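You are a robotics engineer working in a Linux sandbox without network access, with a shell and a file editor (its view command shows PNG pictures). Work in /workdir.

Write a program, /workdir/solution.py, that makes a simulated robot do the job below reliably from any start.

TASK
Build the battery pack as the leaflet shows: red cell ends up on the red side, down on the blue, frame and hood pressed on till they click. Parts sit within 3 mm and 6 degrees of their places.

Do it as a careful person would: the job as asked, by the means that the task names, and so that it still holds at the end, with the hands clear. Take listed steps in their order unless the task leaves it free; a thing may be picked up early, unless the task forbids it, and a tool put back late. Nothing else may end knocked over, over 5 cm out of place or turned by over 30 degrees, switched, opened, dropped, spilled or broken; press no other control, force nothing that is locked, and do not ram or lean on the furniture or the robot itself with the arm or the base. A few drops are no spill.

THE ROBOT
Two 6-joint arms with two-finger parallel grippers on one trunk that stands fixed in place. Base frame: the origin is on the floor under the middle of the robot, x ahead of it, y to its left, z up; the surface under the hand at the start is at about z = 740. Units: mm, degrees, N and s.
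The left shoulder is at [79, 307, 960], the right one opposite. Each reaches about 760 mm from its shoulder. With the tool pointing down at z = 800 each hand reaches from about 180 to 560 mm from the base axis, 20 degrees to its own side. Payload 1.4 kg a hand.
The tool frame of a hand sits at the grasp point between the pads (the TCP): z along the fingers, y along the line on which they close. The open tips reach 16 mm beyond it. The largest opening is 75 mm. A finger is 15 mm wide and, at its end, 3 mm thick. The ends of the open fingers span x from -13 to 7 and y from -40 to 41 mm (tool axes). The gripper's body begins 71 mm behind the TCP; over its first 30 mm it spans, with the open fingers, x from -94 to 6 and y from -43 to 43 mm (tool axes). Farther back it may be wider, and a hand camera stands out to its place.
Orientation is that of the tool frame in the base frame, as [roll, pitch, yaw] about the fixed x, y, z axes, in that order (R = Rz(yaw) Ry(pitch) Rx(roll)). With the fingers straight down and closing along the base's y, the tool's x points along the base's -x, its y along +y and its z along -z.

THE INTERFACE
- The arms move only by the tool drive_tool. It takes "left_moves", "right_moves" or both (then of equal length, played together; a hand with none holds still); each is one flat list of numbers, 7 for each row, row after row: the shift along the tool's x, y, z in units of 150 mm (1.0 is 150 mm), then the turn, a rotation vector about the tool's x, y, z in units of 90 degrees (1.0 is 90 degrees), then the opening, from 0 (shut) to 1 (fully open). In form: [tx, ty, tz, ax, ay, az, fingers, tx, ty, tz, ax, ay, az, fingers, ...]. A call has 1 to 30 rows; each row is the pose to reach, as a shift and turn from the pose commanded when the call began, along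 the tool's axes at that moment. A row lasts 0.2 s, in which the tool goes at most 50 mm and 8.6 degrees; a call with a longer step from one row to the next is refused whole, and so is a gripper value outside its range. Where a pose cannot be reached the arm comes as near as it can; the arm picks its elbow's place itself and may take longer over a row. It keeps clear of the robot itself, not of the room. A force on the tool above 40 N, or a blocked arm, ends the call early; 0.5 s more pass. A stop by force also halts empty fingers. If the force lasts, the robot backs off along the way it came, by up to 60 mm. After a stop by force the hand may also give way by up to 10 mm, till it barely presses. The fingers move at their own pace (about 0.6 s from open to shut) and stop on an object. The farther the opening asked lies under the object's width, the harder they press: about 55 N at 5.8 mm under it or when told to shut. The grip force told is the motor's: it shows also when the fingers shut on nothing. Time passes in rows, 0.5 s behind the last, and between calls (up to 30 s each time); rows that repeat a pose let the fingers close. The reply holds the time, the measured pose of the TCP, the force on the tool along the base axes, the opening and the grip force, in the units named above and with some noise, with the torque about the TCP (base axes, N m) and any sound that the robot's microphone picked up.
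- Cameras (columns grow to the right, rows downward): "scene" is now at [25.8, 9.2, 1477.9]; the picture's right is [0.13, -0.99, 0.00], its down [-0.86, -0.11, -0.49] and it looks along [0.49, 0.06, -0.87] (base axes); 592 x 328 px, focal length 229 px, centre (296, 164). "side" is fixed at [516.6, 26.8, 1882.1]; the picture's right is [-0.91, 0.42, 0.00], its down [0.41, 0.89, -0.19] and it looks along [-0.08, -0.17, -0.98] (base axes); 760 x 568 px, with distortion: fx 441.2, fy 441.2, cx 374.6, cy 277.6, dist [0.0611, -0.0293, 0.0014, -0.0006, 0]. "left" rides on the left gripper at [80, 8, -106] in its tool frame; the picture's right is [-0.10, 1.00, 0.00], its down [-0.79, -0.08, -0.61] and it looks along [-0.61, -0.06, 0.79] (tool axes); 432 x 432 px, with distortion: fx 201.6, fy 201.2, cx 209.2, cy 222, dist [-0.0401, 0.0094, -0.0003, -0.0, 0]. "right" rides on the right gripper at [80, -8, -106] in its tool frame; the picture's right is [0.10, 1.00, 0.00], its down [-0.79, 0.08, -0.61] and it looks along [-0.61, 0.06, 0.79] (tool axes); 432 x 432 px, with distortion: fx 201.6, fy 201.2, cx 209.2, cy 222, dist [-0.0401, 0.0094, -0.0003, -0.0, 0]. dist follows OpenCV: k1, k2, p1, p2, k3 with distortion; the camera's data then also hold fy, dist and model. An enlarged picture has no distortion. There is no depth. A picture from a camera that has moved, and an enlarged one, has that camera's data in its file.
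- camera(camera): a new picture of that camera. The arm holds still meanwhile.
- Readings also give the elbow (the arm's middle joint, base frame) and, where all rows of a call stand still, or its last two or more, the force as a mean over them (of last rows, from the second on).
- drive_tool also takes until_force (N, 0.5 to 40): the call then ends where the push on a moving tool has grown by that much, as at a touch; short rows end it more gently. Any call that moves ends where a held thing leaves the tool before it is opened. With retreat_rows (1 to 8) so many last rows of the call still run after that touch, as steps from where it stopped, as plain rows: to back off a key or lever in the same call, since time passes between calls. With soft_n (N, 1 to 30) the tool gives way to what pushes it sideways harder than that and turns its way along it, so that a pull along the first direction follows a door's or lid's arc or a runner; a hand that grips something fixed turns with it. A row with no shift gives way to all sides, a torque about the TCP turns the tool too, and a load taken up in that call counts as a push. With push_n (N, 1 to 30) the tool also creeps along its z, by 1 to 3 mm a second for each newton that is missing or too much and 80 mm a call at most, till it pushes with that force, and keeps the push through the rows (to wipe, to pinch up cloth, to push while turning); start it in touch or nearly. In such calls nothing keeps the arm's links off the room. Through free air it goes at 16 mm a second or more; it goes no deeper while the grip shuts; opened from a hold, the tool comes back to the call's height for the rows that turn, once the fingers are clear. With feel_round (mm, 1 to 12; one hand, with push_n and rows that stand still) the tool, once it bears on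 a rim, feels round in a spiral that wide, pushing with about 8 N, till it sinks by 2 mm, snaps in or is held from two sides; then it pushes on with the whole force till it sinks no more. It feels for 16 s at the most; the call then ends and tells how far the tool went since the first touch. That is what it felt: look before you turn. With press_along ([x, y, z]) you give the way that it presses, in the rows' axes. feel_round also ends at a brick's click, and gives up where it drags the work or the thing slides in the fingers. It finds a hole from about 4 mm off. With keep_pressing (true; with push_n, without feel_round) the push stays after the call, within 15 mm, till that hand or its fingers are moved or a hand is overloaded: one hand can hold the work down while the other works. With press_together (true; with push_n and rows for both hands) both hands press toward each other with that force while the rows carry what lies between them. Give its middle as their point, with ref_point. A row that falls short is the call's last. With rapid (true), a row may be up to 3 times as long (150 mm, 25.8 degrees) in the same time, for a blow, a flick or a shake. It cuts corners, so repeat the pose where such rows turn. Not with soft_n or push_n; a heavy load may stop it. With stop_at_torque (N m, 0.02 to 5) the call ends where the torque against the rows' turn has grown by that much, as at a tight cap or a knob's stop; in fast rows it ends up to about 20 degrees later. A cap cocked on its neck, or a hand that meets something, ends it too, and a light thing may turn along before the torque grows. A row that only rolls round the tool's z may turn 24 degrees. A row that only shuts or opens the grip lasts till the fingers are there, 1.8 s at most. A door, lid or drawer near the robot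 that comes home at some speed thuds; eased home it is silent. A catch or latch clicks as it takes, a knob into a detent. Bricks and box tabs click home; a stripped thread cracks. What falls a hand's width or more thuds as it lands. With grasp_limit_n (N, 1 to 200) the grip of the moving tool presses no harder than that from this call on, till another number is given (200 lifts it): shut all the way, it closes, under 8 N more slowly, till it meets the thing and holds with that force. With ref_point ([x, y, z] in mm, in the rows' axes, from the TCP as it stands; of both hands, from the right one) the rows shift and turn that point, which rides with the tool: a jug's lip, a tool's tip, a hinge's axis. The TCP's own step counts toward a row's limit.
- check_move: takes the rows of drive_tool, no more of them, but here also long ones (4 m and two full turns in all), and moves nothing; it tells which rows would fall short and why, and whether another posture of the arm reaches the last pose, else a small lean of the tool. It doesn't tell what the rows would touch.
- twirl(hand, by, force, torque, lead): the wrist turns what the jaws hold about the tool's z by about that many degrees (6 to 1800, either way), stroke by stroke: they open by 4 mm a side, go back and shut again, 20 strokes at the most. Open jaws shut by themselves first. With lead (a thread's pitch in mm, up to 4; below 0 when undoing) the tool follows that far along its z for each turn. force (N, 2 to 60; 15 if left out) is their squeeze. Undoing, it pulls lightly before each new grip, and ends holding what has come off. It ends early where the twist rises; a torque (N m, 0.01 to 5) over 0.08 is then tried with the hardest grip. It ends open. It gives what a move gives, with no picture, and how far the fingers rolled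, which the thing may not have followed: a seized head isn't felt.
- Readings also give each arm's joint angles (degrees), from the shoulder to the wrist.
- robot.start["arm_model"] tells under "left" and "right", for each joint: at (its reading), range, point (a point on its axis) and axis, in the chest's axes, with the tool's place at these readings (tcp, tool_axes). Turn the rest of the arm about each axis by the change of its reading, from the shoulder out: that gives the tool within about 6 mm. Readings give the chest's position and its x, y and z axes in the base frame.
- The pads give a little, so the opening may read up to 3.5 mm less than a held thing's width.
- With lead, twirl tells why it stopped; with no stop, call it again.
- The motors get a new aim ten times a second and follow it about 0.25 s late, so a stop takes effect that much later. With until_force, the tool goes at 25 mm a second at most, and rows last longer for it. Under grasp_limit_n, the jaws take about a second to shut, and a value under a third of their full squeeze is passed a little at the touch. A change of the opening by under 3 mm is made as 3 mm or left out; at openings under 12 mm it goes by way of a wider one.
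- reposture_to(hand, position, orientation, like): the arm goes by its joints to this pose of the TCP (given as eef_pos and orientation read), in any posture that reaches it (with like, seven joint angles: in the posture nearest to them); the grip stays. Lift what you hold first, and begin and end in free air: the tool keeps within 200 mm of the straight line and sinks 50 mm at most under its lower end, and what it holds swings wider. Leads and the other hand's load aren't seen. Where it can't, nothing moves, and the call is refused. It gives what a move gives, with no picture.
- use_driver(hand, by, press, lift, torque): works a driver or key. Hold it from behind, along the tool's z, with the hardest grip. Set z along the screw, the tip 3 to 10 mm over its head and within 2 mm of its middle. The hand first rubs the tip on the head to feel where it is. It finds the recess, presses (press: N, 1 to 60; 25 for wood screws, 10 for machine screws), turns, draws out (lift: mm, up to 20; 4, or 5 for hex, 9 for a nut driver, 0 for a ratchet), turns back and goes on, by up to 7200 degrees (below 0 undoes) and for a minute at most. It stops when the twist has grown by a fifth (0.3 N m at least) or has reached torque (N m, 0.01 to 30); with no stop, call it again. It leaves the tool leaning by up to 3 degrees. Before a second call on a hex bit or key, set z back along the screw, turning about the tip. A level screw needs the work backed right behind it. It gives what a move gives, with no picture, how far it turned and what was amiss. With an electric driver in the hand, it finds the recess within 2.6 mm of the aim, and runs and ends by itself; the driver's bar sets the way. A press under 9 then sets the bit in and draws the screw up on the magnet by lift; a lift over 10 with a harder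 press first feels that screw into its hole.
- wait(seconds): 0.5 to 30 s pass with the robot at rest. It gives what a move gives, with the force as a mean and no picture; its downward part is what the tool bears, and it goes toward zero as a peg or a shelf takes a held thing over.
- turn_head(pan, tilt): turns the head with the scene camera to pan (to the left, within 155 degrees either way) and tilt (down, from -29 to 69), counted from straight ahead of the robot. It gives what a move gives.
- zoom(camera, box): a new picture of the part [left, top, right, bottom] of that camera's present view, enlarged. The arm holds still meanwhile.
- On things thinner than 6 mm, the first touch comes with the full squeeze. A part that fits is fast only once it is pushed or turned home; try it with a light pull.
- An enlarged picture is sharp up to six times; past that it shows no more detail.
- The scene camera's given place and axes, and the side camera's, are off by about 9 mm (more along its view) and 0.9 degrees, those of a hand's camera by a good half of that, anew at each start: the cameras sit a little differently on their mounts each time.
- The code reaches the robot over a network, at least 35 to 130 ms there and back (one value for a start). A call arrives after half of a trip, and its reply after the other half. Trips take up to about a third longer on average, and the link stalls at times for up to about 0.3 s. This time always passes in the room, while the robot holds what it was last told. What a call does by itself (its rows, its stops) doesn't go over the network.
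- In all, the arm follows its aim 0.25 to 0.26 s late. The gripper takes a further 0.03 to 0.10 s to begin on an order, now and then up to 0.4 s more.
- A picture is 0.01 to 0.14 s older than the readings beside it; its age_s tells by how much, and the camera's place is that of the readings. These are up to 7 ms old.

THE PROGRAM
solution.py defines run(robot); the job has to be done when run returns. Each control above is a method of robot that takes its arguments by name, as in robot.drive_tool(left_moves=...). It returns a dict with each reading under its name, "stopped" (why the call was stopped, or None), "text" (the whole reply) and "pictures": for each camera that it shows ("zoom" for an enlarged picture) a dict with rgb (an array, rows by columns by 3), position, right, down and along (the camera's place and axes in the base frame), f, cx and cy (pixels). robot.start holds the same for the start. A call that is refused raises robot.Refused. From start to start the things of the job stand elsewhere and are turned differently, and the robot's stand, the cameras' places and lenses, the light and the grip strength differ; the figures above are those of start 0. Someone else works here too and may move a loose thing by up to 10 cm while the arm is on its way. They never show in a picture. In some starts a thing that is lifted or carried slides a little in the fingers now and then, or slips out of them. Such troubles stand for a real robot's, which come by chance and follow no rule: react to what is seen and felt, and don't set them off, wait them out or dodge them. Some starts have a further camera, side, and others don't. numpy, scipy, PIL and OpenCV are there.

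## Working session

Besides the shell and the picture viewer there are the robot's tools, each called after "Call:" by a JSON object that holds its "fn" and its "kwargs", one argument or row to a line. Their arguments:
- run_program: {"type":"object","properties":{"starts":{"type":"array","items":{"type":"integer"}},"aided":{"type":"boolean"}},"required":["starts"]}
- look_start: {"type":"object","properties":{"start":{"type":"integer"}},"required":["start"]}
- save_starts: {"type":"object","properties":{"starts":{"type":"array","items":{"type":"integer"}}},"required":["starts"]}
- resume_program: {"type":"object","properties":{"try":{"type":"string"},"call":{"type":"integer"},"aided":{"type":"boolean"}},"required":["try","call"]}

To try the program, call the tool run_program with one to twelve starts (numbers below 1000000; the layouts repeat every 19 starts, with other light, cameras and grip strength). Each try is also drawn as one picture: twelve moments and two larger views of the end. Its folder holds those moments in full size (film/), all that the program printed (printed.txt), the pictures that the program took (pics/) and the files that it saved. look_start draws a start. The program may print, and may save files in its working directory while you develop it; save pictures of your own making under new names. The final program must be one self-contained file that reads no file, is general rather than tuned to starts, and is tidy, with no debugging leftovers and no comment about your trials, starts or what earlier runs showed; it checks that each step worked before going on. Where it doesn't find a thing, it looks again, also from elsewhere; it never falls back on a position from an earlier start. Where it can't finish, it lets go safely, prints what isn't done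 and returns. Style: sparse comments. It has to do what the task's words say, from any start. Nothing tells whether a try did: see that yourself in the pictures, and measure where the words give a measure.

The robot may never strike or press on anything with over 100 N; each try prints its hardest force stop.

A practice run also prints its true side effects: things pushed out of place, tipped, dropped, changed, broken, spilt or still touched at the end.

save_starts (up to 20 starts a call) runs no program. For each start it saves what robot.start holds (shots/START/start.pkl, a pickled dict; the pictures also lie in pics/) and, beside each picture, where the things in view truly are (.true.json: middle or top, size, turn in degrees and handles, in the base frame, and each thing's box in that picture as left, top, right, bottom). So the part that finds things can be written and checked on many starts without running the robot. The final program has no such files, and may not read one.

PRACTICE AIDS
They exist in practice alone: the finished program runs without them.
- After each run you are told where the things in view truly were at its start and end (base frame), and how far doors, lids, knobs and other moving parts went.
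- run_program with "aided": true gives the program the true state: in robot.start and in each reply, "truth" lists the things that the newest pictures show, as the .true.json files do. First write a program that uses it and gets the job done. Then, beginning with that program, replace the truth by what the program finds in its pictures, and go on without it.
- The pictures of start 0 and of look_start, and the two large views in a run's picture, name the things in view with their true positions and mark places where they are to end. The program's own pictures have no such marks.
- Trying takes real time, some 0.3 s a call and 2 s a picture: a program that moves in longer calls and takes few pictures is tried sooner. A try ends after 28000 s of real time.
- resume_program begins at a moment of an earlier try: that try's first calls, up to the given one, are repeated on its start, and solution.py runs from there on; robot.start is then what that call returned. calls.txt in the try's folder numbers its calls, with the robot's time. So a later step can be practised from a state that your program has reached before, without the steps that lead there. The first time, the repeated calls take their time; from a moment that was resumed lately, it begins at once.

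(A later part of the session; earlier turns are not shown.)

View /workdir/runs/041_start81/film.png

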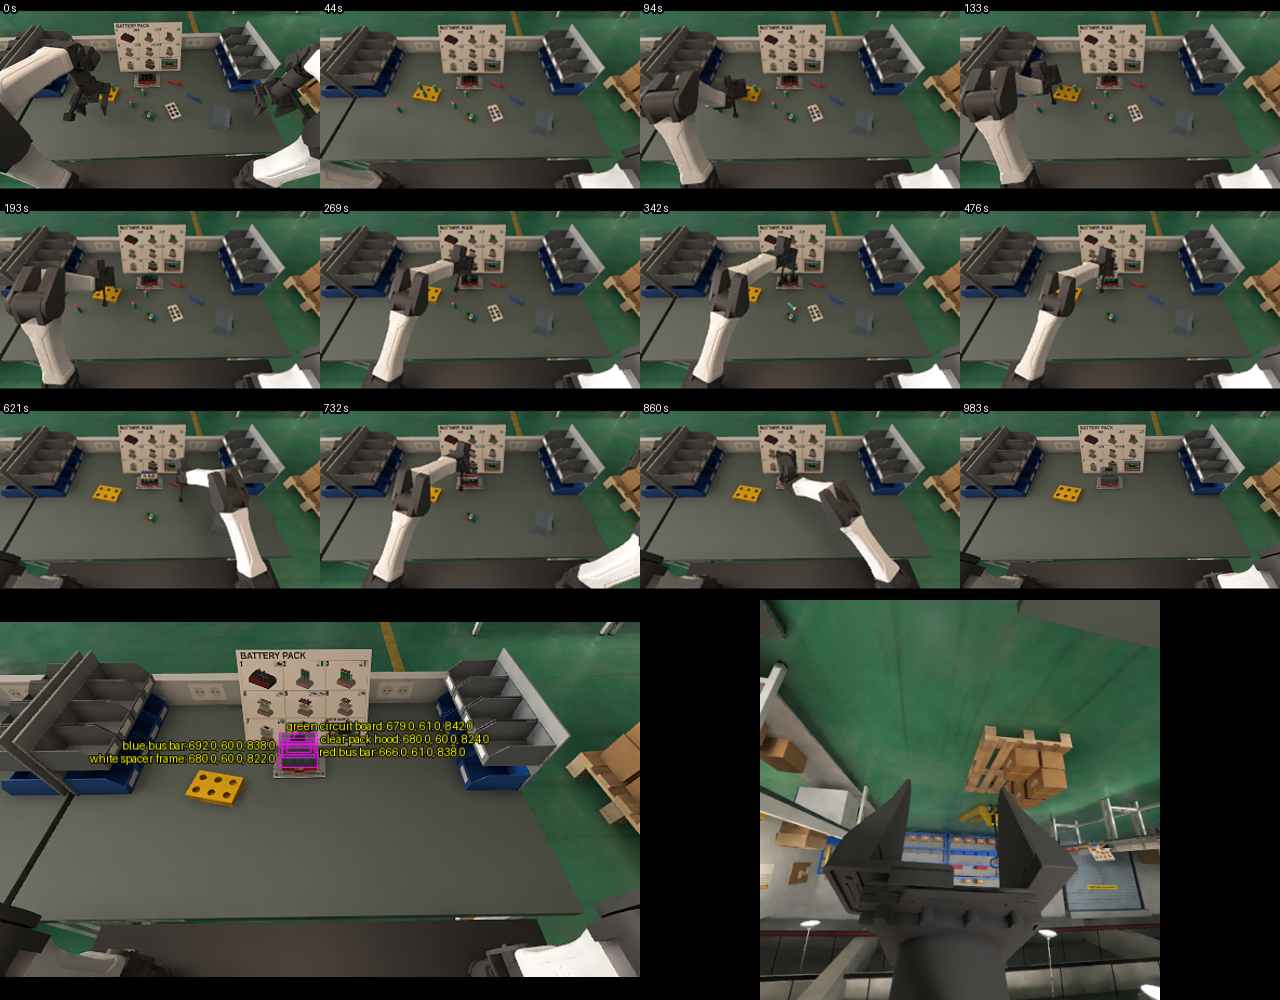

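```bash
cd /workdir && cat kin.py arm.py
```

```text
"""Builds the battery pack: cells, frame, bus bars, board and hood, each guided home by a hand camera."""
import re

import cv2
import numpy as np
from scipy.linalg import block_diag
from scipy.spatial.transform import Rotation

DEG = np.pi / 180
TABLE = 740.
JOINT_LOW = np.array([-140, -88, 2, -88, -80, -118])
JOINT_HIGH = np.array([140, 118, 175, 88, 80, 118])
STIFFNESS = np.array([80, 80, 80, 10, 10, 10]) * 1000 * DEG ** 2  # N mm for a degree squared
WRIST = np.array([44, 0, 166.3])
LINK_RADII = [50, 50, 50, 50, 36, 36]


def rx(a):
    c, s = np.cos(a * DEG), np.sin(a * DEG)
    return np.array([[1, 0, 0], [0, c, -s], [0, s, c]])


def ry(a):
    c, s = np.cos(a * DEG), np.sin(a * DEG)
    return np.array([[c, 0, s], [0, 1, 0], [-s, 0, c]])


def rz(a):
    c, s = np.cos(a * DEG), np.sin(a * DEG)
    return np.array([[c, -s, 0], [s, c, 0], [0, 0, 1]])


def pose(R=None, p=(0, 0, 0)):
    T = np.eye(4)
    if R is not None:
        T[:3, :3] = R
    T[:3, 3] = p
    return T


def shift(x, y, z):
    return pose(None, (x, y, z))


def inv(T):
    return pose(T[:3, :3].T, -T[:3, :3].T @ T[:3, 3])


def twist(v):
    return pose(Rotation.from_rotvec(np.array(v[3:], float), degrees=True).as_matrix(), v[:3])


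def untwist(T):
    return np.r_[T[:3, 3], Rotation.from_matrix(T[:3, :3]).as_rotvec(degrees=True)]


def apply(T, P):
    return np.asarray(P, float) @ T[:3, :3].T + T[:3, 3]


def norm(v):
    return np.linalg.norm(v, axis=-1)


def lean(T):
    return np.arccos(np.clip(T[2, 2], -1, 1)) / DEG


def grid(xs, ys, zs):
    return np.array(np.meshgrid(xs, ys, zs, indexing='ij'), float).reshape(3, -1).T


def tool(azimuth, tilt, roll=0):
    """Fingers down, then tilted outward toward the azimuth."""
    return rz(azimuth) @ ry(180 - tilt) @ rz(roll)


def fk(foot, q):
    """Pose of the tool of an arm whose first joint stands at foot."""
    R = rz(q[0])
    p = foot + R @ (20, 0, 0)
    for angle, link in zip(q[1:4], ((0, 0, 264), (-60, 0, 245), (0, 0, 74))):
        R = R @ ry(angle)
        p = p + R @ link
    R = R @ rx(q[4]) @ rz(q[5])
    return pose(R, p + R @ WRIST)


def ik(foot, T):
    """Joint angles for one pose or many, and how much room (about mm) they leave to the arm's limits."""
    R = T[..., :3, :3]
    x, y, z = np.moveaxis(T[..., :3, 3] - R @ WRIST - foot, -1, 0)
    azimuth = np.arctan2(y, x)
    c, s = np.cos(azimuth)[..., None], np.sin(azimuth)[..., None]
    ahead, left = c * R[..., 0, :] + s * R[..., 1, :], c * R[..., 1, :] - s * R[..., 0, :]
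    pitch = np.arctan2(ahead[..., 2], R[..., 2, 2]) % (2 * np.pi)
    r, z = np.hypot(x, y) - 20 - 74 * np.sin(pitch), z - 74 * np.cos(pitch)
    upper, fore, span = 264, 252.24, np.hypot(r, z)
    bend = np.arccos(np.clip((span ** 2 - upper ** 2 - fore ** 2) / (2 * upper * fore), -1, 1))
    shoulder = np.arctan2(r, z) - np.arctan2(fore * np.sin(bend), upper + fore * np.cos(bend))
    elbow = bend + 13.76 * DEG
    q = np.stack([azimuth, shoulder, elbow, pitch - shoulder - elbow, -np.arcsin(np.clip(left[..., 2], -1, 1)),
                  np.arctan2(left[..., 0], left[..., 1])], -1) / DEG
    return q, np.minimum(upper + fore - span, 2 * np.minimum(q - JOINT_LOW, JOINT_HIGH - q).min(-1))


def links(foot, q):
    """Middles of spheres with LINK_RADII that fill the forearm and the wrist's motor, for one posture or many."""
    azimuth, shoulder, elbow, wrist = np.moveaxis(q[..., :4, None] * DEG, -2, 0)
    fore, hand, motor = np.array([(0, 84, 168, 252, 252, 252), (0, 0, 0, 0, 74, 74), (0, 0, 0, 0, 45, 80)])
    bend, pitch = shoulder + elbow - 13.76 * DEG, shoulder + elbow + wrist
    r = 20 + 264 * np.sin(shoulder) + fore * np.sin(bend) + hand * np.sin(pitch) - motor * np.cos(pitch)
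    z = 264 * np.cos(shoulder) + fore * np.cos(bend) + hand * np.cos(pitch) + motor * np.sin(pitch)
    return foot + np.stack([r * np.cos(azimuth), r * np.sin(azimuth), z], -1)


def jacobian(q, point=(0, 0, 0)):
    """Shift (mm) of a point of the tool and its turn (degrees), in base axes, for each degree of each joint."""
    T = fk(0, q) @ shift(*point)
    local = np.array([untwist(inv(T) @ fk(0, q + step) @ shift(*point)) for step in np.eye(6) * .01]).T * 100
    return np.r_[T[:3, :3] @ local[:3], T[:3, :3] @ local[3:]]
from plan import *  #dev
from trace_ import *  #dev

PLAY = np.array([.3, .5, .5, .6, .35, .3])  # degrees by which a joint trails its command
WEIGHTS = dict(plus=.68, minus=.68, frame=.3, red=.3, blue=.3, board=.2, hood=1.2)


class Trouble(Exception):
    """A step went wrong and has to be begun again."""


class Arm:
    """One arm. Its joints and its foot truly lie off from the readings by a bias that the pictures teach."""

    def __init__(self, robot, name):
        self.robot, self.name, self.side = robot, name, 1 if name == 'left' else -1
        self.origin = np.array([60, 300 * self.side, 960.])
        self.bias, self.trusted, self.lead = np.zeros(9), np.zeros(9), np.array([-PLAY, PLAY])
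        self.held, self.hold, self.hop, self.gripped, self.clicks = None, None, None, 0, 0
        self.note(robot.start)
        self.aim, self.opening, self.unsure, self.seen_at, self.shunned = self.q, 75., True, self.q, []
        if name not in robot.start.get('pictures', {}): robot.start.setdefault('pictures', {}).update(robot.camera(camera=name)['pictures'])  #dev
        self.lens = robot.start['pictures'][name]
        self.mount = inv(self.tcp) @ camera_pose(self.lens)
        self.hand, self.calibrated, self.parked = Hand(self.mount), False, False

    def note(self, reply):
        turn = Rotation.from_euler('xyz', reply[self.name + '_orientation'], degrees=True)
        self.q = ik(self.origin, pose(turn.as_matrix(), reply[self.name + '_eef_pos']))[0]
        self.width = reply[self.name + '_width']
        self.force = np.array(reply.get(self.name + '_mean force', reply[self.name + '_ft_force']))
        self.reply = reply

    @property
    def offset(self):
        return self.bias[:6]

    @property
    def foot(self):
        return self.origin + self.bias[6:]

    @property
    def tcp(self):
        return fk(self.foot, self.q + self.offset)

    def azimuth(self, point):
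        return np.arctan2(point[1] - self.foot[1], point[0] - self.foot[0]) / DEG

    def reach(self, T):
        q, room = ik(self.foot, T)
        read = q - self.offset
        bend = np.maximum(read[..., 2] - 13.76, 0) * DEG
        return q, np.minimum(np.minimum(room, 516 * (1 - np.cos(bend / 2)) + 3),
                             2 * np.minimum(read - JOINT_LOW, JOINT_HIGH - read).min(-1))

    def jump(self, q):
        """Go by the joints, which also settles where the arm is commanded to be."""
        T = fk(self.origin, q)
        angles = Rotation.from_matrix(T[:3, :3]).as_euler('xyz', degrees=True)
        self.note(self.robot.reposture_to(hand=self.name, position=T[:3, 3].tolist(), orientation=angles.tolist(),
                                          like=list(self.reply[self.name + '_joint angles'])))
        self.aim, self.unsure = q, False

    def drive(self, aims, opening=None):
        """Command these joint angles, one row each."""
        self.opening = self.opening if opening is None else float(np.clip(opening, 0, 75))
        pending, calls, last = list(aims)[::-1], [], self.aim
        while pending:
            step = untwist(inv(fk(0, last)) @ fk(0, pending[-1]))
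            if norm(step[:3]) > 47 or norm(step[3:]) > 7.6:
                pending.append((last + pending[-1]) / 2)
                continue
            if not calls or len(calls[-1]) == 30 or norm(calls[-1][-1][1][3:]) > 82:
                calls.append([])
                back = inv(fk(0, last))
            last = pending.pop()
            calls[-1].append((last, untwist(back @ fk(0, last))))
        for rows in calls:
            moves = [np.r_[move / ((150,) * 3 + (90,) * 3), self.opening / 75] for _, move in rows]
            self.note(self.robot.drive_tool(**{self.name + '_moves': np.concatenate(moves).tolist()}))
            self.aim, self.parked = rows[-1][0], False
            self.clicks += bool(re.search('heard:.*(snap|click)', self.reply['text']))
            extra(self.reply)  #dev
            if self.reply['stopped'] or re.search('out of reach|leant', self.reply['text']):
                self.aim, self.unsure = self.q, True
                raise Trouble('the %s arm %s' % (self.name, 'was stopped' if self.reply['stopped'] else 'fell short'))

    def give(self, force, point, q=None):
        """How far the command must lie beyond the joints for the tool's point to push with that force."""
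        return jacobian(self.q + self.offset if q is None else q, point)[:3].T @ force / STIFFNESS

    def follow(self, qs, opening=None, free=True, press=0):
        """Move through these true postures, leading each joint by its play, and bear down with so many newtons."""
        sag = self.give((0, 0, -press), PAD[1], qs[-1])
        if self.held:
            sag = self.give((0, 0, WEIGHTS[self.held.kind]), apply(inv(self.hold), self.held.middle), qs[-1])
        qs = np.array(qs) - self.offset
        still = np.abs(qs - self.q).max(0) < .05
        lead, last, aims = np.clip(self.aim - self.q - sag, *self.lead), self.q, []
        lead[2:4] = self.lead[:, 2:4].mean(0)
        for q in qs:
            moving = (np.abs(q - last) > .004) & ~still
            lead = np.where(moving, np.where(q > last, self.lead[1], self.lead[0]), lead)
            aims.append(np.where(still, self.q, q) + lead + sag)
            last = q
        before = self.q
        self.drive(aims + aims[-1:], opening)
        lag = self.aim - self.q - sag
        self.unsure |= free and bool((np.abs(lag - lead)[~still] > 1.3).any())
        if free and not self.unsure:
            for way, known in zip((-1, 1), self.lead):
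                sure = (lead == known) & ~still
                known[sure] += ((lag - known) * np.where(np.abs(self.q - before) < .1, .7, .3))[sure]
                known[:] = way * np.clip(way * known, -.3, 1.5)
        log('    mv', self.name[0], 'dq', last - before, 'err', self.q - last, 'lag', lag, level=2)  #dev
        log('    LAG', self.side, *(self.q), *np.sign(lead - self.lead.mean(0)) * ~still, *lag, *(last - before), int(free), int(bool(self.held)))  #dev

    def glide(self, T, pace=8, **how):
        """Straight to T, gently at both ends; pace is in mm or twice degrees for a row."""
        start = self.tcp
        step = untwist(inv(start) @ T)
        t = np.linspace(0, 1, 4 + int(1.5 * max(norm(step[:3]), 2 * norm(step[3:])) / pace))[1:]
        qs, room = ik(self.foot, np.array([start @ twist(step * k) for k in t * t * (3 - 2 * t)]))
        if room.min() < -3:
            raise Trouble('a pose is out of the reach of the %s arm' % self.name)
        self.follow(qs, **how)

    def rise(self, up):
        """Straight up or, at full stretch, up and toward the shoulder."""
        inward = (self.foot - self.tcp[:3, 3]) * (1, 1, 0)
        for back in (0, .3, .6, 1.2):
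            T = shift(*(inward * back / norm(inward) + (0, 0, 1)) * up) @ self.tcp
            if self.reach(T)[1] > min(self.reach(self.tcp)[1] - .5, 2):
                return self.glide(T, 5.5, free=False)

    def sweep(self, qs, opening=None):
        """Along a planned path, gently at both ends."""
        qs = np.r_[[self.q + self.offset], qs]
        Ts = np.array([fk(0, q) for q in qs])
        far = np.maximum(norm(np.diff(Ts[:, :3, 3], axis=0)), 5 * np.abs(np.diff(qs, axis=0)).max(1))
        far = np.r_[0, np.cumsum(far)]
        t = np.linspace(0, 1, 5 + int(far[-1] / (18 if self.held else 24)))[1:]
        at = far[-1] * t * t * (3 - 2 * t)
        self.follow(np.array([np.interp(at, far, joint) for joint in qs.T]).T, opening)

    def nudge(self, T, point, height, turn):
        """Bring a point of the tool to its place in T with as few joints as the leeway in height and turn allows."""
        q = self.q + self.offset
        now, goal = self.tcp @ shift(*point), T @ shift(*point)
        wanted = np.r_[goal[:3, 3] - now[:3, 3], now[:3, :3] @ untwist(inv(now) @ goal)[3:]]
        leeway = np.array([.25, .25, height, turn, turn, turn])
        J = jacobian(q, point) / leeway[:, None]
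        for joints in ([4, 5], [2, 4, 5], [1, 2, 4, 5], [1, 2, 3, 4, 5], [0, 1, 2, 4, 5], [0, 1, 2, 3, 4, 5]):
            step = np.zeros(6)
            step[joints] = np.linalg.lstsq(J[:, joints], wanted / leeway, rcond=1e-4)[0]
            if np.abs(J @ step - wanted / leeway).max() < 1:
                break
        if np.abs(step).max() > 4:
            return self.glide(T, 4)
        self.follow([q + step * k for k in (.1, .4, .8, 1)])

    def downhill(self, point):
        """Shift of a point of the tool for each mm that the shoulder alone lowers it, and the degrees that takes."""
        way = jacobian(self.q + self.offset, point)[:3, 1]
        return way / -way[2], 1 / -way[2]

    def sink(self, point, depth):
        """Lower a point with the shoulder alone, as the wrist sticks and jumps."""
        step = np.eye(6)[1] * self.downhill(point)[1] * depth
        self.follow([self.q + self.offset + step * k for k in np.linspace(0, 1, 6)[1:]], free=False)

    def push(self, force, point):
        """Press down with a point of the tool, beyond the joints' play, and ease off again."""
        per_newton = self.give((.08 * (force > 8), 0, -1), point)
        play = np.where(per_newton > 0, self.lead[1], self.lead[0]) * np.minimum(np.abs(per_newton) / .15, 1)
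        ramp = np.r_[force * np.array([.1, .3, .55, .8, 1, 1, 1, 1]), np.minimum(force, (force * .6, force * .3, 1))]
        start = apply(self.tcp, point)  #dev
        self.drive([self.q + play + per_newton * f for f in ramp])
        self.drive([self.q] * 2)
        log('    push', force, 'moved', apply(self.tcp, point) - start, 'clicks', self.clicks)  #dev

    def set_fingers(self, opening):
        self.drive([self.aim] * 4, opening)

    def zoom(self, box):
        view = View(self.robot.zoom(camera=self.name, box=[float(v) for v in box])['pictures']['zoom'])
        view.cam = self.tcp @ self.mount
        return view

    def wide_view(self):
        size = min(self.lens['rgb'].shape[:2]) - 12
        boxes = [(6, 6, size + 6, size + 6)] + [(x, y, x + 150, y + 150) for x, y, _ in grid(*[np.linspace(6, size - 144, 3)] * 2, 0)]
        full, *tiles = [self.robot.zoom(camera=self.name, box=[float(v) for v in box])['pictures']['zoom'] for box in boxes]
        view = View(stitch(full, tiles))
        view.cam = self.tcp @ self.mount
        pickle.dump(view.rgb, open('wide%d.pkl' % len(glob.glob('wide*')), 'wb')); snap('wide', view, [])  #dev
        return view

    def pixels(self, points):
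        X = apply(inv(self.tcp @ self.mount), points)
        return X[:, :2] / np.maximum(X[:, 2:], 20) * self.lens['f'] + (self.lens['cx'], self.lens['cy'])

    def has_in_view(self, thing):
        uv = self.pixels(apply(thing.T, thing.shape.corners()))
        return ((uv > 0) & (uv < self.lens['rgb'].shape[1::-1])).all(1).mean() > .7

    def look(self, points):
        """An enlarged picture that holds these points of the room."""
        uv, size = self.pixels(points), np.array(self.lens['rgb'].shape[1::-1])
        lo, hi = np.clip(uv.min(0), 0, size), np.clip(uv.max(0), 0, size)
        side = np.clip((hi - lo).max() + 8, 76, size.min() - 60)
        corner = np.clip((lo + hi - side) / 2, 0, size - side)
        return self.zoom(np.r_[corner, corner + side])

    def find_mount(self):
        """Where the camera truly sits, from how it sees the fingers."""
        self.set_fingers(55)
        centre = np.array([self.lens['cx'], self.lens['cy']])
        view = self.zoom(np.r_[centre - (75, 55), centre + (75, 95)])
        shape, T = finger_outline(self.width), inv(self.mount)
        guess = slide(view, shape, [shift(0, 0, z) @ T for z in range(-18, 19, 3)], 70)
        T, quality, _ = refine(view, shape, guess, (6, 6, 6, .5, .5, .5), reach=(8, 5, 3, 3), prior=T)
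        log('mount', self.name, untwist(self.mount @ T), quality)  #dev
        snap('mount', view, [(shape, T)])  #dev
        if quality > .55:
            self.mount, self.calibrated = inv(T), True
            self.hand = Hand(self.mount)
        return self.calibrated
```

```bash
cd /workdir && cat plan.py
```

```text
from survey import *  #dev

PAD = np.array([(7, 0, 3.3), (5.7, 0, 16.4), (-5.4, 0, 16.4), (-17.2, 0, 3.3)])
# Heights of a part's underside over the bench: clear of the pack, meeting its guides, let go.
HEIGHTS = dict(plus=(92, 43.7, 31), minus=(92, 43.7, 31), frame=(98, 84, 79), red=(104, 91, 84), blue=(104, 91, 84),
               board=(122, 112, 96), hood=(122, 84, 40))
LIFT = 45.
TOW_PAD = (-2, 0, 10)
# Where a fingertip may bear on a flat part to draw it nearer, and how far it draws.
RAKED = dict(frame=[(x, y, 12) for x, y in POCKETS], board=grid((-13, 13), (-24, 24), 3),
             **{kind: grid(0, (-40, -32, -20, -5, 10, 38), 8) for kind in BARS})
STROKE = 50.


def pinch(x, y, lowest, azimuth, tilt, level=6):
    """Tool pose whose pads reach down to lowest and, level mm above that, are centred on x, y."""
    corners = PAD @ tool(0, tilt).T
    z = corners[:, 2] - corners[:, 2].min() - level
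    cuts = [corners[i - 1, 0] + (corners[i, 0] - corners[i - 1, 0]) * z[i - 1] / (z[i - 1] - z[i])
            for i in range(4) if z[i - 1] * z[i] <= 0]
    return pose(rz(azimuth), (x, y, lowest)) @ pose(tool(0, tilt), (-np.mean(cuts), 0, -corners[:, 2].min()))


class Hand:
    """Spheres that fill the gripper, its camera and the wrist."""

    def __init__(self, camera=pose(ry(-37.7) @ rz(90), (80, 0, -106))):
        rows = [(*p, 5.5, 0, 1) for p in apply(camera, grid((-6, 6), (-6, 6), (-18, 6)))]
        rows += [(*apply(camera, (0, 0, -6)), 12, 0, 1), (45, camera[1, 3], -106, 12, 0, 1)]
        for z in (14.6, 10, 5, -2, -10, -20, -32, -45, -58):
            back, thick = finger_section(z)
            r = thick / 2
            for x in np.linspace(back + r, 6 - r, 2 + int((6 - back) / (thick + 6))):
                rows += [(x, k * r, z, r + max(0, -z) * .06, k, 8 if z > -5 else 2) for k in (-1, 1)]
        rows += [(x, y, z, 21, 0, 1) for x, y, z in grid((-78, -44, -10), (-28, 0, 28), (-76, -96))]
        rows += [(-44, 0, -130, 40, 0, 1), (-44, 0, -166, 45, 0, 1)]
        rows = np.array(rows, float)
        self.centres, self.radii, self.sides, self.gains = rows[:, :3], rows[:, 3], rows[:, 4], rows[:, 5]

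    def spheres(self, Ts, widths):
        local = self.centres + np.multiply.outer(np.multiply.outer(widths, self.sides) / 2, (0, 1, 0))
        return local @ Ts[:, :3, :3].transpose(0, 2, 1) + Ts[:, None, :3, 3]


def hood_walls():
    s = Shape()
    for k in (-1, 1):
        s.box(-32.5, 32.5, 51.5 * k, 54 * k, 0, 83, '')
    s.box(-32.5, 32.5, -54, 54, 80.5, 83, '')
    return s


def robot_stand():
    s = Shape()
    s.box(-200, 195, -450, 450, 850, 905, '')
    s.rod(0, 0, 124, 0, 1600)
    for y in (-300, 300):
        s.rod(60, y, 70, 880, 1005)
    return Thing('wall', pose(), s)


def tows():
    """Grips of a nearly level hand on a lying hood, one finger over the other: on its upper wall or on its handle."""
    rows = []
    for roll, a, _ in grid((-90, 90), range(-90, 91, 10), 0):
        spots = [((-30, y, 63.7), a, 80, 2.5, 26, 3) for y in (-25, 0, 25) if abs(a) < 75]
        spots += [((55.5, 14 * np.sign(a), 32.5), a + 180, 72, 10.6, 30, 6 + (80 - abs(a)) / 10)]
        for spot, azimuth, tilt, width, gap, cost in spots:
            R = tool(azimuth, tilt, roll)
            rows.append((inv(HOOD_LYING) @ pose(R, spot - R @ TOW_PAD), width, gap, cost, False))
    return rows


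def tow_entry(T, gap):
    """The shift that takes the fingers of a tow grip clear of the hood, as seen from above."""
    hand = Hand()
    fingers = hand.spheres(T[None], [gap])[0]
    for out in range(0, 60, 2):
        entry = -20 * T[:3, 2] + (0, 0, out if T[2, 3] > 42 else -out)
        if (SHAPES['hood'].distance((fingers + entry) * (0, 1, 1)) - hand.radii)[hand.sides != 0].min() > 7:
            break
    return entry


def drooped(T):
    """A tow grip once the hood hangs in it, its walls flat on the pads."""
    axis = np.cross(T[:3, 1], (np.sign(T[0, 1]), 0, 0))
    pad = apply(T, TOW_PAD)
    return shift(*pad) @ twist(np.r_[0, 0, 0, axis / DEG]) @ shift(*-pad) @ T


class Grips:
    """The ways to hold one kind of part. Those not marked final only serve to move it about the bench."""

    def __init__(self, kind):
        rows, tilts = [], range(-28, 60, 4)
        if kind in CELLS:
            rows = [(pinch(0, 0, 54, 0, t), 21, 38, abs(t - 40) / 12, True) for t in range(-40, 72, 4)]
            lying = inv(CELL_LYING)
            rows += [(lying @ pinch(x, 0, 3.5, a, t, 7), 21, 38, 4, False) for x in (0, 22) for a in (0, 180) for t in tilts[::2]]
            rows += [(lying @ pinch(0, 0, 4, 90, 20, 6.5), 70, 75, 9, False)]
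        elif kind in BARS:
            width = 12 if kind == 'red' else 9
            rows = [(pinch(0, STUD, 11, a, t), width, 28, 0, True) for a in range(0, 360, 10) for t in tilts]
            rows += [(pinch(0, STUD, 13, a, t), width, 28, 4, False) for a in (0, 180) for t in (*range(-60, -28, 4), 60, 64, 68)]
            rows += [(inv(rest) @ pinch(0, y, 8, a, t), 8, 26, 4, False) for rest in BAR_FALLEN.values() for y in (-30, -5)
                     for a in (90, 270) for t in tilts[::2]]
            rows += [(pinch(0, y, 2, a, t, 3.5), 20, 38, 4 + 8 * (abs(y) > 45), False) for y in (-47, -43, -5, 43, 47) for a in (90, 270)
                     for t in [*range(-28, 44, 4), *range(44, 61, 2)]]
        elif kind == 'board':
            rows = [(pinch(0, 0, 6, a, t), 13.6, 25, 0, a == 0) for a in (0, 180) for t in range(-28, 60, 2)]
            rows += [(pinch(0, 0, 6, a, t), 21.8, 36, 0, False) for a in (90, 270) for t in tilts]
        elif kind == 'frame':
            rows = [(pinch(x, 44, 13.5, a, t, 3.5), 4, 14, 0, True) for x in (-13, 13) for a in range(0, 360, 15) for t in tilts]
            rows += [(pinch(0, y, 2, 90, t), 57, 74, abs(y) / 20, False) for y in (-38, 0) for t in tilts]
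        elif kind == 'hood':
            rows = [(pinch(0, 0, z, 0, t, 5), 44, 60, z - 85.5, t > 0) for t in range(-62, 104, 3) for z in (85.5, 89)]
            rows += [(pinch(0, 0, 86, 90, t, 5), 10.6, 28, 6, False) for t in range(-60, 104, 8)]
        towing = tows() if kind == 'hood' else []
        self.T, self.width, self.gap, self.cost, self.final = (np.array(column) for column in zip(*rows, *towing))
        self.tow = np.arange(len(self.T)) >= len(rows)
        self.entry = np.array([(0, 0, 7 * (kind == 'hood'))] * len(rows) + [tow_entry(row[0], row[2]) for row in towing], float)
        hand = Hand()
        P = hand.spheres(self.T, self.gap)
        room = np.where(hand.gains < 8, SHAPES[kind].distance(P), 99)
        room = np.where(np.outer(self.tow, hand.sides != 0), hood_walls().distance(P) - 2, room - 8 * self.tow[:, None])
        self.cost = np.where((room - hand.radii).min(1) > 0, self.cost, np.inf)


GRIPS = {kind: Grips(kind) for kind in NAMES}


class Hop:
    """One carry: the arm takes a part at source by grip number index and sets it down at target."""

    def __init__(self, arm, kind, index, source, target, final, cost):
        self.arm, self.source, self.target, self.final, self.cost = arm, source, target, final, cost
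        grips = GRIPS[kind]
        self.grip, self.width, self.gap = grips.T[index], grips.width[index], grips.gap[index]
        self.entry, self.tow = grips.entry[index], grips.tow[index]


class Planner:
    """Knows what stands where, and finds grips and ways that keep clear of it."""

    def __init__(self):
        self.arms, self.walls, self.hands, self.loose, self.placed = [], [], [], [], []
        self.base, self.bench, self.stand, self.daring = None, None, robot_stand(), 0

    def obstacles(self, skip=None):
        return ([(t, 0) for t in [self.base] + self.placed if t is not skip] + [(t, 6) for t in self.walls + self.hands] +
                [(t, 3 if t.rough is None else 6) for t in self.loose if t is not skip])

    def room(self, P, radii, gains, skip=None):
        """Least gap between each set of spheres and the bench with all that is on it."""
        least = ((P[..., 2] - TABLE - radii) * gains).min(-1)
        close, gaps = P[..., 0] < 300, np.full(P.shape[:-1], 200.)
        gaps[close] = self.stand.shape.distance(P[close])
        least = np.minimum(least, (gaps - radii - 6).min(-1))
        for thing, margin in self.obstacles(skip):
            near = norm(P - thing.centre) < norm(np.ptp(thing.shape.bounds(), axis=0)) / 2 + radii + 52
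            gaps = np.full(near.shape, 200.)
            gaps[near] = thing.shape.distance(apply(inv(thing.T), P[near]))
            least = np.minimum(least, ((gaps - radii - margin) * (1 if margin else gains)).min(-1))
        return least

    def clearance(self, arm, Ts, widths, skip=None, gains=True):
        P = np.concatenate([arm.hand.spheres(Ts, widths), links(arm.foot, ik(arm.foot, Ts)[0])], 1)
        gains = np.r_[arm.hand.gains, np.ones(len(LINK_RADII))] if gains else 1
        return self.room(P, np.r_[arm.hand.radii, LINK_RADII], gains, skip)

    @staticmethod
    def crowding(room):
        return np.where(room > 0, 20 / (np.clip(room, 0, 20) + 2), np.inf)

    def strain(self, arm, Ts, lift):
        """What it costs the arm to stand at each pose and to rise from it; infinite where it can't."""
        cost = 0
        for up in (0, lift):
            q, room = arm.reach(shift(0, 0, up) @ Ts)
            cost = np.maximum(cost, np.where(room > 6 - self.daring, 40 / np.maximum(room - 3, 1), np.inf) +
                              (q[..., 4] / 45) ** 2 + (q[..., 5] / 110) ** 4)
        for T in arm.shunned:
            cost = cost + 6 * (norm(Ts[..., :3, 3] - T[:3, 3]) < 70) * ((Ts[..., :3, :3] * T[:3, :3]).sum((-1, -2)) > 2.9)
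        return cost

    def costs(self, arm, kind, poses, lift, skip=None, subset=True, check=True, gap=None):
        """Cost of each grip at each pose."""
        grips = GRIPS[kind]
        index = np.flatnonzero(subset & np.isfinite(grips.cost))
        Ts, tow = poses[:, None] @ grips.T[index], grips.tow[index]
        inward = (Ts[..., :2, 2] * (Ts[..., :2, 3] - arm.foot[:2])).sum(-1) < 250
        slant = np.where(tow, 1 + poses[:, None, 2, 0] + inward, np.abs(Ts[..., 2, 1]))
        level, cost = slant < .2 + self.daring / 15, np.full(slant.shape, np.inf)
        stops = [Ts]
        if kind == 'hood':
            stops.append(Ts.copy())
            stops[1][..., :3, 3] += grips.entry[index] @ poses[:, :3, :3].transpose(0, 2, 1)
        cost[level] = np.max([self.strain(arm, stop[level], lift) for stop in stops], 0) + 10 * slant[level]
        ok = np.isfinite(cost)
        if check and ok.any():
            widths = np.broadcast_to((grips.gap if gap is None else grips.width + gap)[index], ok.shape)[ok]
            room = np.min([self.clearance(arm, shift(0, 0, up) @ stop[ok], widths, skip) for up in (0, lift) for stop in stops], 0)
            cost[ok] += self.crowding(room)
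        out = np.full((len(poses), len(grips.T)), np.inf)
        out[:, index] = cost
        return out

    def takes(self, thing, T):
        """For each arm and grip: the cost of taking the thing at T, and the equivalent pose that gives it."""
        poses = T @ symmetries(thing.kind)
        cost = np.array([self.costs(arm, thing.kind, poses, LIFT, thing) for arm in self.arms]) + GRIPS[thing.kind].cost
        return cost.min(1), poses[cost.argmin(1)]

    def seatings(self, thing, seat):
        """For each arm and grip: the cost of seating the thing, and its pose when it is let go."""
        hover, _, release = HEIGHTS[thing.kind]
        poses, extra = self.base.T @ shift(0, 0, release - seat[2, 3]) @ seat @ symmetries(thing.kind), 0
        if thing.kind == 'board':
            poses, extra = np.array([poses[0] @ pose(ry(-a)) for a in (0, 4, 8)]), np.array([[0], [3], [8]])
        cost = np.array([self.costs(arm, thing.kind, poses, hover - release, thing, GRIPS[thing.kind].final, gap=8)
                         for arm in self.arms]) + extra
        return cost.min(1), poses[cost.argmin(1)]

    def on_bench(self, points):
        return all(cv2.pointPolygonTest(self.bench, (float(x), float(y)), False) > 0 for x, y, _ in points)

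    def free_spots(self, thing, radius):
        spots = grid(range(250, 600, 25), range(-500, 501, 25), TABLE + 11)
        around = spots[:, None] + circle(0, 0, radius + 40, [0], 8)
        on_bench = np.array([self.on_bench(ring) for ring in around])
        room = np.min([other.shape.distance(apply(inv(other.T), spots)) for other, _ in self.obstacles(thing)], 0)
        spots, room = spots[on_bench & (room > radius + 22)], room[on_bench & (room > radius + 22)]
        chosen = []
        for spot in spots[np.argsort(-room)]:
            if all(norm(spot - other) > 45 for other in chosen):
                chosen.append(spot)
        return np.array(chosen).reshape(-1, 3)[:, :2]

    def rests(self, thing):
        """Poses in which the thing could be set down on free parts of the bench."""
        kind, radius = thing.kind, norm(np.ptp(thing.shape.bounds(), axis=0)[:2]) / 2
        if kind in CELLS:
            upright = spread_out(self.free_spots(thing, 20), [0], UPRIGHT)
            lying = spread_out(self.free_spots(thing, 38)[:30], range(0, 360, 30), CELL_LYING)
            return np.r_[upright, lying] if lean(thing.T) > 30 else upright
        spots = self.free_spots(thing, radius + 15 * (kind == 'hood'))
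        upright = spread_out(spots, range(0, 360 // len(symmetries(kind)), 15), UPRIGHT)
        if kind in BARS and lean(thing.T) > 60:
            return np.r_[upright, spread_out(spots, range(0, 360, 15), BAR_FALLEN[np.sign(thing.T[2, 0])])]
        return np.r_[upright, spread_out(spots, range(0, 360, 15), HOOD_LYING)] if kind == 'hood' else upright

    def at_rests(self, thing, rests, known, check=False):
        """For each rest: the least total cost over the known arms and grips, with that arm, grip and pose."""
        turns = symmetries(thing.kind)
        poses = (rests[:, None] @ turns).reshape(-1, 4, 4)
        if len(poses) > 800:
            halves = (self.at_rests(thing, half, known, check) for half in np.array_split(rests, 2))
            return [np.concatenate(column) for column in zip(*halves)]
        total = []
        for arm, cost in zip(self.arms, known):
            subset = np.zeros(len(cost), bool)
            usable = np.flatnonzero(np.isfinite(cost))
            subset[usable[np.argsort(cost[usable])[:120]][::1 + min(len(usable), 120) // 41]] = True
            total.append(self.costs(arm, thing.kind, poses, LIFT, thing, subset, check).astype(np.float32)
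                         .reshape(len(rests), len(turns), -1) + cost.astype(np.float32))
        total = np.stack(total, 1)
        arm, turn, index = np.unravel_index(total.reshape(len(rests), -1).argmin(1), total.shape[1:])
        return total.min((1, 2, 3)), arm, index, rests @ turns[turn]

    def plan(self, thing, seat, depth=2):
        """The first carry of the cheapest way to bring the thing to its seat, or None."""
        return self.plan_from(thing, thing.T, self.seatings(thing, seat), None, depth)

    def plan_from(self, thing, T, seatings, rests, depth):
        (take, sources), (put, targets), best = self.takes(thing, T), seatings, None
        if np.isinf(take).all() or np.isinf(put).all():
            return None
        a, i = np.unravel_index((take + put).argmin(), take.shape)
        if np.isfinite(take[a, i] + put[a, i]):
            best = Hop(self.arms[a], thing.kind, i, sources[a, i], targets[a, i], True, take[a, i] + put[a, i])
        if depth == 0 or best and best.cost < take.min() + put.min() + 14:
            return best
        rests = self.rests(thing) if rests is None else rests
        if not len(rests):
            return best
        first = self.at_rests(thing, rests, take)[0] + norm(rests[:, :2, 3] - T[:2, 3]) / 300
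        total = first + self.at_rests(thing, rests, put)[0]
        for chosen in np.split(np.argsort(total)[:150], (10, 40)):
            chosen = chosen[np.isfinite(total[chosen])]
            if len(chosen):
                down, arms, indices, poses = self.at_rests(thing, rests[chosen], take, True)
                cost = down + self.at_rests(thing, rests[chosen], put, True)[0] + 10
                k = cost.argmin()
                if cost[k] < (best.cost if best else np.inf):
                    return Hop(self.arms[arms[k]], thing.kind, indices[k], sources[arms[k], indices[k]], poses[k], False, cost[k])
        if best or depth == 1:
            return best
        reachable = np.flatnonzero(np.isfinite(first))
        for k in reachable[np.argsort(first[reachable])][::max(1, len(reachable) // 40)][:12]:
            down, (a,), (i,), (target,) = self.at_rests(thing, rests[[k]], take, True)
            onward = np.isfinite(down[0]) and self.plan_from(thing, target, seatings, rests, 1)
            if onward:
                return Hop(self.arms[a], thing.kind, i, sources[a, i], target, False, down[0] + onward.cost + 10)
        return None

    def way_down(self, arm):
        """A pose on the bench at which the arm can put down what it holds; failing that, where it took it."""
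        thing = arm.held
        poses = (self.rests(thing)[:, None] @ symmetries(thing.kind)).reshape(-1, 4, 4)
        for arm.hold in () if arm.hop.tow else (arm.hold, arm.hop.grip):
            Ts = poses @ arm.hold
            cost = self.strain(arm, Ts, LIFT) + 5 * np.abs(Ts[:, 2, 1]) + norm(poses[:, :2, 3] - (430, 130 * arm.side)) / 60
            cost += 30 * (poses[:, 2, 2] < .5) * (thing.kind in CELLS)
            for k in np.argsort(cost)[:min(300, np.isfinite(cost).sum())]:
                if self.clearance(arm, Ts[[k]], np.array([arm.width + 14]), thing)[0] > 3:
                    return poses[k]
        return arm.hop.source

    def fingertips(self, thing, spot, azimuths, width):
        """The arm and pose that best set both fingertips down about a spot, with the cost of it."""
        tilts = np.tile(np.arange(0, 72, 2), len(azimuths))
        Ts = np.array([pinch(*spot, a, t, .1) for a, t in zip(np.repeat(azimuths, 36), tilts)])
        best = (np.inf, None, None)
        for arm in self.arms:
            cost = self.strain(arm, Ts, 25) + tilts / 8
            ok = np.isfinite(cost)
            if ok.any():
                room = self.clearance(arm, shift(0, 0, 2) @ Ts[ok], np.full(ok.sum(), width), thing)
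                cost[ok] += self.crowding(room)
            best = min(best, (cost.min() + norm(arm.tcp[:3, 3] - spot) / 100, arm, Ts[cost.argmin()]), key=lambda c: c[0])
        return best

    def raking(self, thing):
        """Rolled, the hand reaches farther: the arm, pose and stroke with which a fingertip draws a part nearer, or None."""
        arm = self.arms[int(thing.centre[1] < 0)]
        azimuth, spots = arm.azimuth(thing.centre), apply(thing.T, RAKED[thing.kind])
        way = rz(azimuth) @ (-STROKE, 0, 0)
        choices = grid(range(len(spots)), (-60, -45, 45, 60), range(54, 67, 4))
        Ts = np.array([pose(R, spots[int(i)] - R @ (5.3, -2.9 * np.sign(roll), 16))
                       for i, roll, tilt in choices for R in [tool(azimuth, tilt, roll)]])
        shut = np.zeros(len(Ts))
        room = np.min([self.clearance(arm, shift(*way * k) @ Ts, shut, thing) for k in (0, .5, 1)], 0)
        own = thing.shape.distance(apply(inv(thing.T) @ shift(0, 0, 3), arm.hand.spheres(Ts, shut))) - arm.hand.radii
        cost = 2 * self.strain(arm, Ts, 25) + self.strain(arm, shift(*way) @ Ts, 0) + self.crowding(room)
        cost += Ts[:, :3, 3] @ way / STROKE / 10 + choices[:, 2] / 8
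        cost[own.min(1) < 0] = np.inf
        return (arm, Ts[cost.argmin()], way) if np.isfinite(cost.min()) else None

    def toppling(self, hood):
        """The arm, pose and stroke with which the fingertips push a hood from its handle or its end onto its side, or None."""
        across, strokes = hood.T[:3, 0] * (1, 1, 0) / norm(hood.T[:2, 0]), []
        middle = np.r_[apply(hood.T, (0, 0, 41.5))[:2], TABLE + 85]
        for arm, way in [(arm, across * k) for arm in self.arms for k in (1, -1) if k * hood.T[2, 0] < .2]:
            choices = grid((40, 60, 80), arm.azimuth(middle) + np.arange(-60, 61, 20), range(0, 60, 6))
            Ts = np.array([pinch(*middle - way * back, azimuth, tilt, .1) for back, azimuth, tilt in choices])
            ends, shut = Ts.copy(), np.zeros(len(Ts))
            ends[:, :3, 3] += np.outer(choices[:, 0] + 30, way)
            room = np.min([self.clearance(arm, Ts, shut, None, False), self.clearance(arm, ends, shut, hood, False)], 0)
            cost = self.strain(arm, Ts, 40) + self.strain(arm, ends, 40) + 3 * self.crowding(room - 5) + choices @ (.02, 0, .1)
            k = cost.argmin()
            strokes.append((cost[k], (arm, Ts[k], ends[k, :3, 3] - Ts[k, :3, 3])))
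        cost, stroke = min(strokes, key=lambda c: c[0])
        return stroke if np.isfinite(cost) else None

    def overlook(self, arm, point, swing=0, tilt=15, roll=0):
        """A pose from which the arm's camera looks down at a point from the robot's side, or None."""
        choices = grid((40, 30, 22, 52, 70, 90, 110), range(230, 480, 20), (0, -20, 20))
        Ts = np.array([pose(R, point - rz(azimuth) @ ry(rise) @ (distance, 0, 0) - R @ arm.mount[:3, 3])
                       for rise, distance, more in choices for azimuth in [arm.azimuth(point) + swing + more]
                       for R in [tool(azimuth, tilt - max(rise - 45, 0), roll)]])
        cost = self.strain(arm, Ts, 0) + np.abs(choices - (40, 230, 0)) @ (.4, .02, .2)
        return self.roomy(arm, Ts, cost, 35)

    def roomy(self, arm, Ts, cost, room):
        """The cheapest of these poses that leaves so much room around the open hand, or None."""
        ok = np.isfinite(cost)
        if ok.any():
            cost[ok] += np.where(self.clearance(arm, Ts[ok], np.full(ok.sum(), 75.), gains=False) > room, 0, np.inf)
        return Ts[cost.argmin()] if np.isfinite(cost.min()) else None

    def vantage(self, arm, point):
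        """A pose from which this arm's camera watches a point of the pack from its own side."""
        choices = grid(range(25, 90, 10), range(270, 480, 30), range(0, 50, 8))
        Ts = np.array([pose(R, point - rz(-arm.side * azimuth) @ ry(62 - tilt * .7) @ (distance, 0, 0) - R @ arm.mount[:3, 3])
                       for azimuth, distance, tilt in choices for R in [tool(-arm.side * azimuth, tilt)]])
        cost = self.strain(arm, Ts, 0) + choices[:, 1] / 25 + np.abs(choices[:, 0] - 70) / 12 + np.abs(choices[:, 2] - 34) / 6
        return self.roomy(arm, Ts, cost, 45)

    def path(self, arm, goal):
        """Postures that lead the arm and its load through free air to the goal."""
        start, width = arm.tcp, max(arm.width, arm.opening)
        load = np.zeros((0, 3))
        if arm.held:
            lo, hi = arm.held.shape.bounds()
            load = grid(*(np.linspace(a, b, 2 + int((b - a) / 22)) for a, b in zip(lo, hi)))
            load = apply(inv(arm.hold), load[arm.held.shape.distance(load) < 5])

        def raised(T, up, back):
            inward = arm.foot[:2] - T[:2, 3]
            return shift(*inward * back / norm(inward), up) @ T

        def sweep(*corners):
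            qs = np.array([ik(arm.foot, T)[0] for T in corners])
            legs = [np.linspace(a, b, 2 + int(np.abs(b - a).max() / 1.5)) for a, b in zip(qs, qs[1:])]
            return np.vstack([leg[1:] for leg in legs])
        steps = ((0, 0), (25, 0), (55, 5), (55, 45), (100, 40), (150, 90), (200, 160))
        ways = [(raised(start, *a), raised(goal, *b)) for _, a, b in
                sorted((sum(a) + sum(b), a, b) for a in steps for b in steps)]
        home = fk(arm.foot, np.array([0, -5, 85, 55, 0, 0.]))
        ways += [(a, home, b) for a, b in ways[::4]]
        best = (-np.inf, None)
        for way in ways:
            if min(arm.reach(T)[1] for T in way) < min(3, arm.reach(start)[1]):
                continue
            qs = sweep(start, *way, goal)
            Ts = np.array([start] + [fk(arm.foot, q) for q in qs])
            room = self.clearance(arm, Ts, np.full(len(Ts), width), arm.held, False)
            if len(load):
                room = np.minimum(room, self.room(load @ Ts[:, :3, :3].transpose(0, 2, 1) + Ts[:, None, :3, 3], 0, 1, arm.held))
            need = np.minimum(room[0] + .3 * norm(Ts[:, :3, 3] - start[:3, 3]), room[-1] + .3 * norm(Ts[:, :3, 3] - goal[:3, 3]))
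            spare = (room - np.minimum(need - 1, 20)).min()
            if spare >= 0:
                return qs
            best = max(best, (spare, qs), key=lambda c: c[0])
        return best[1]
```

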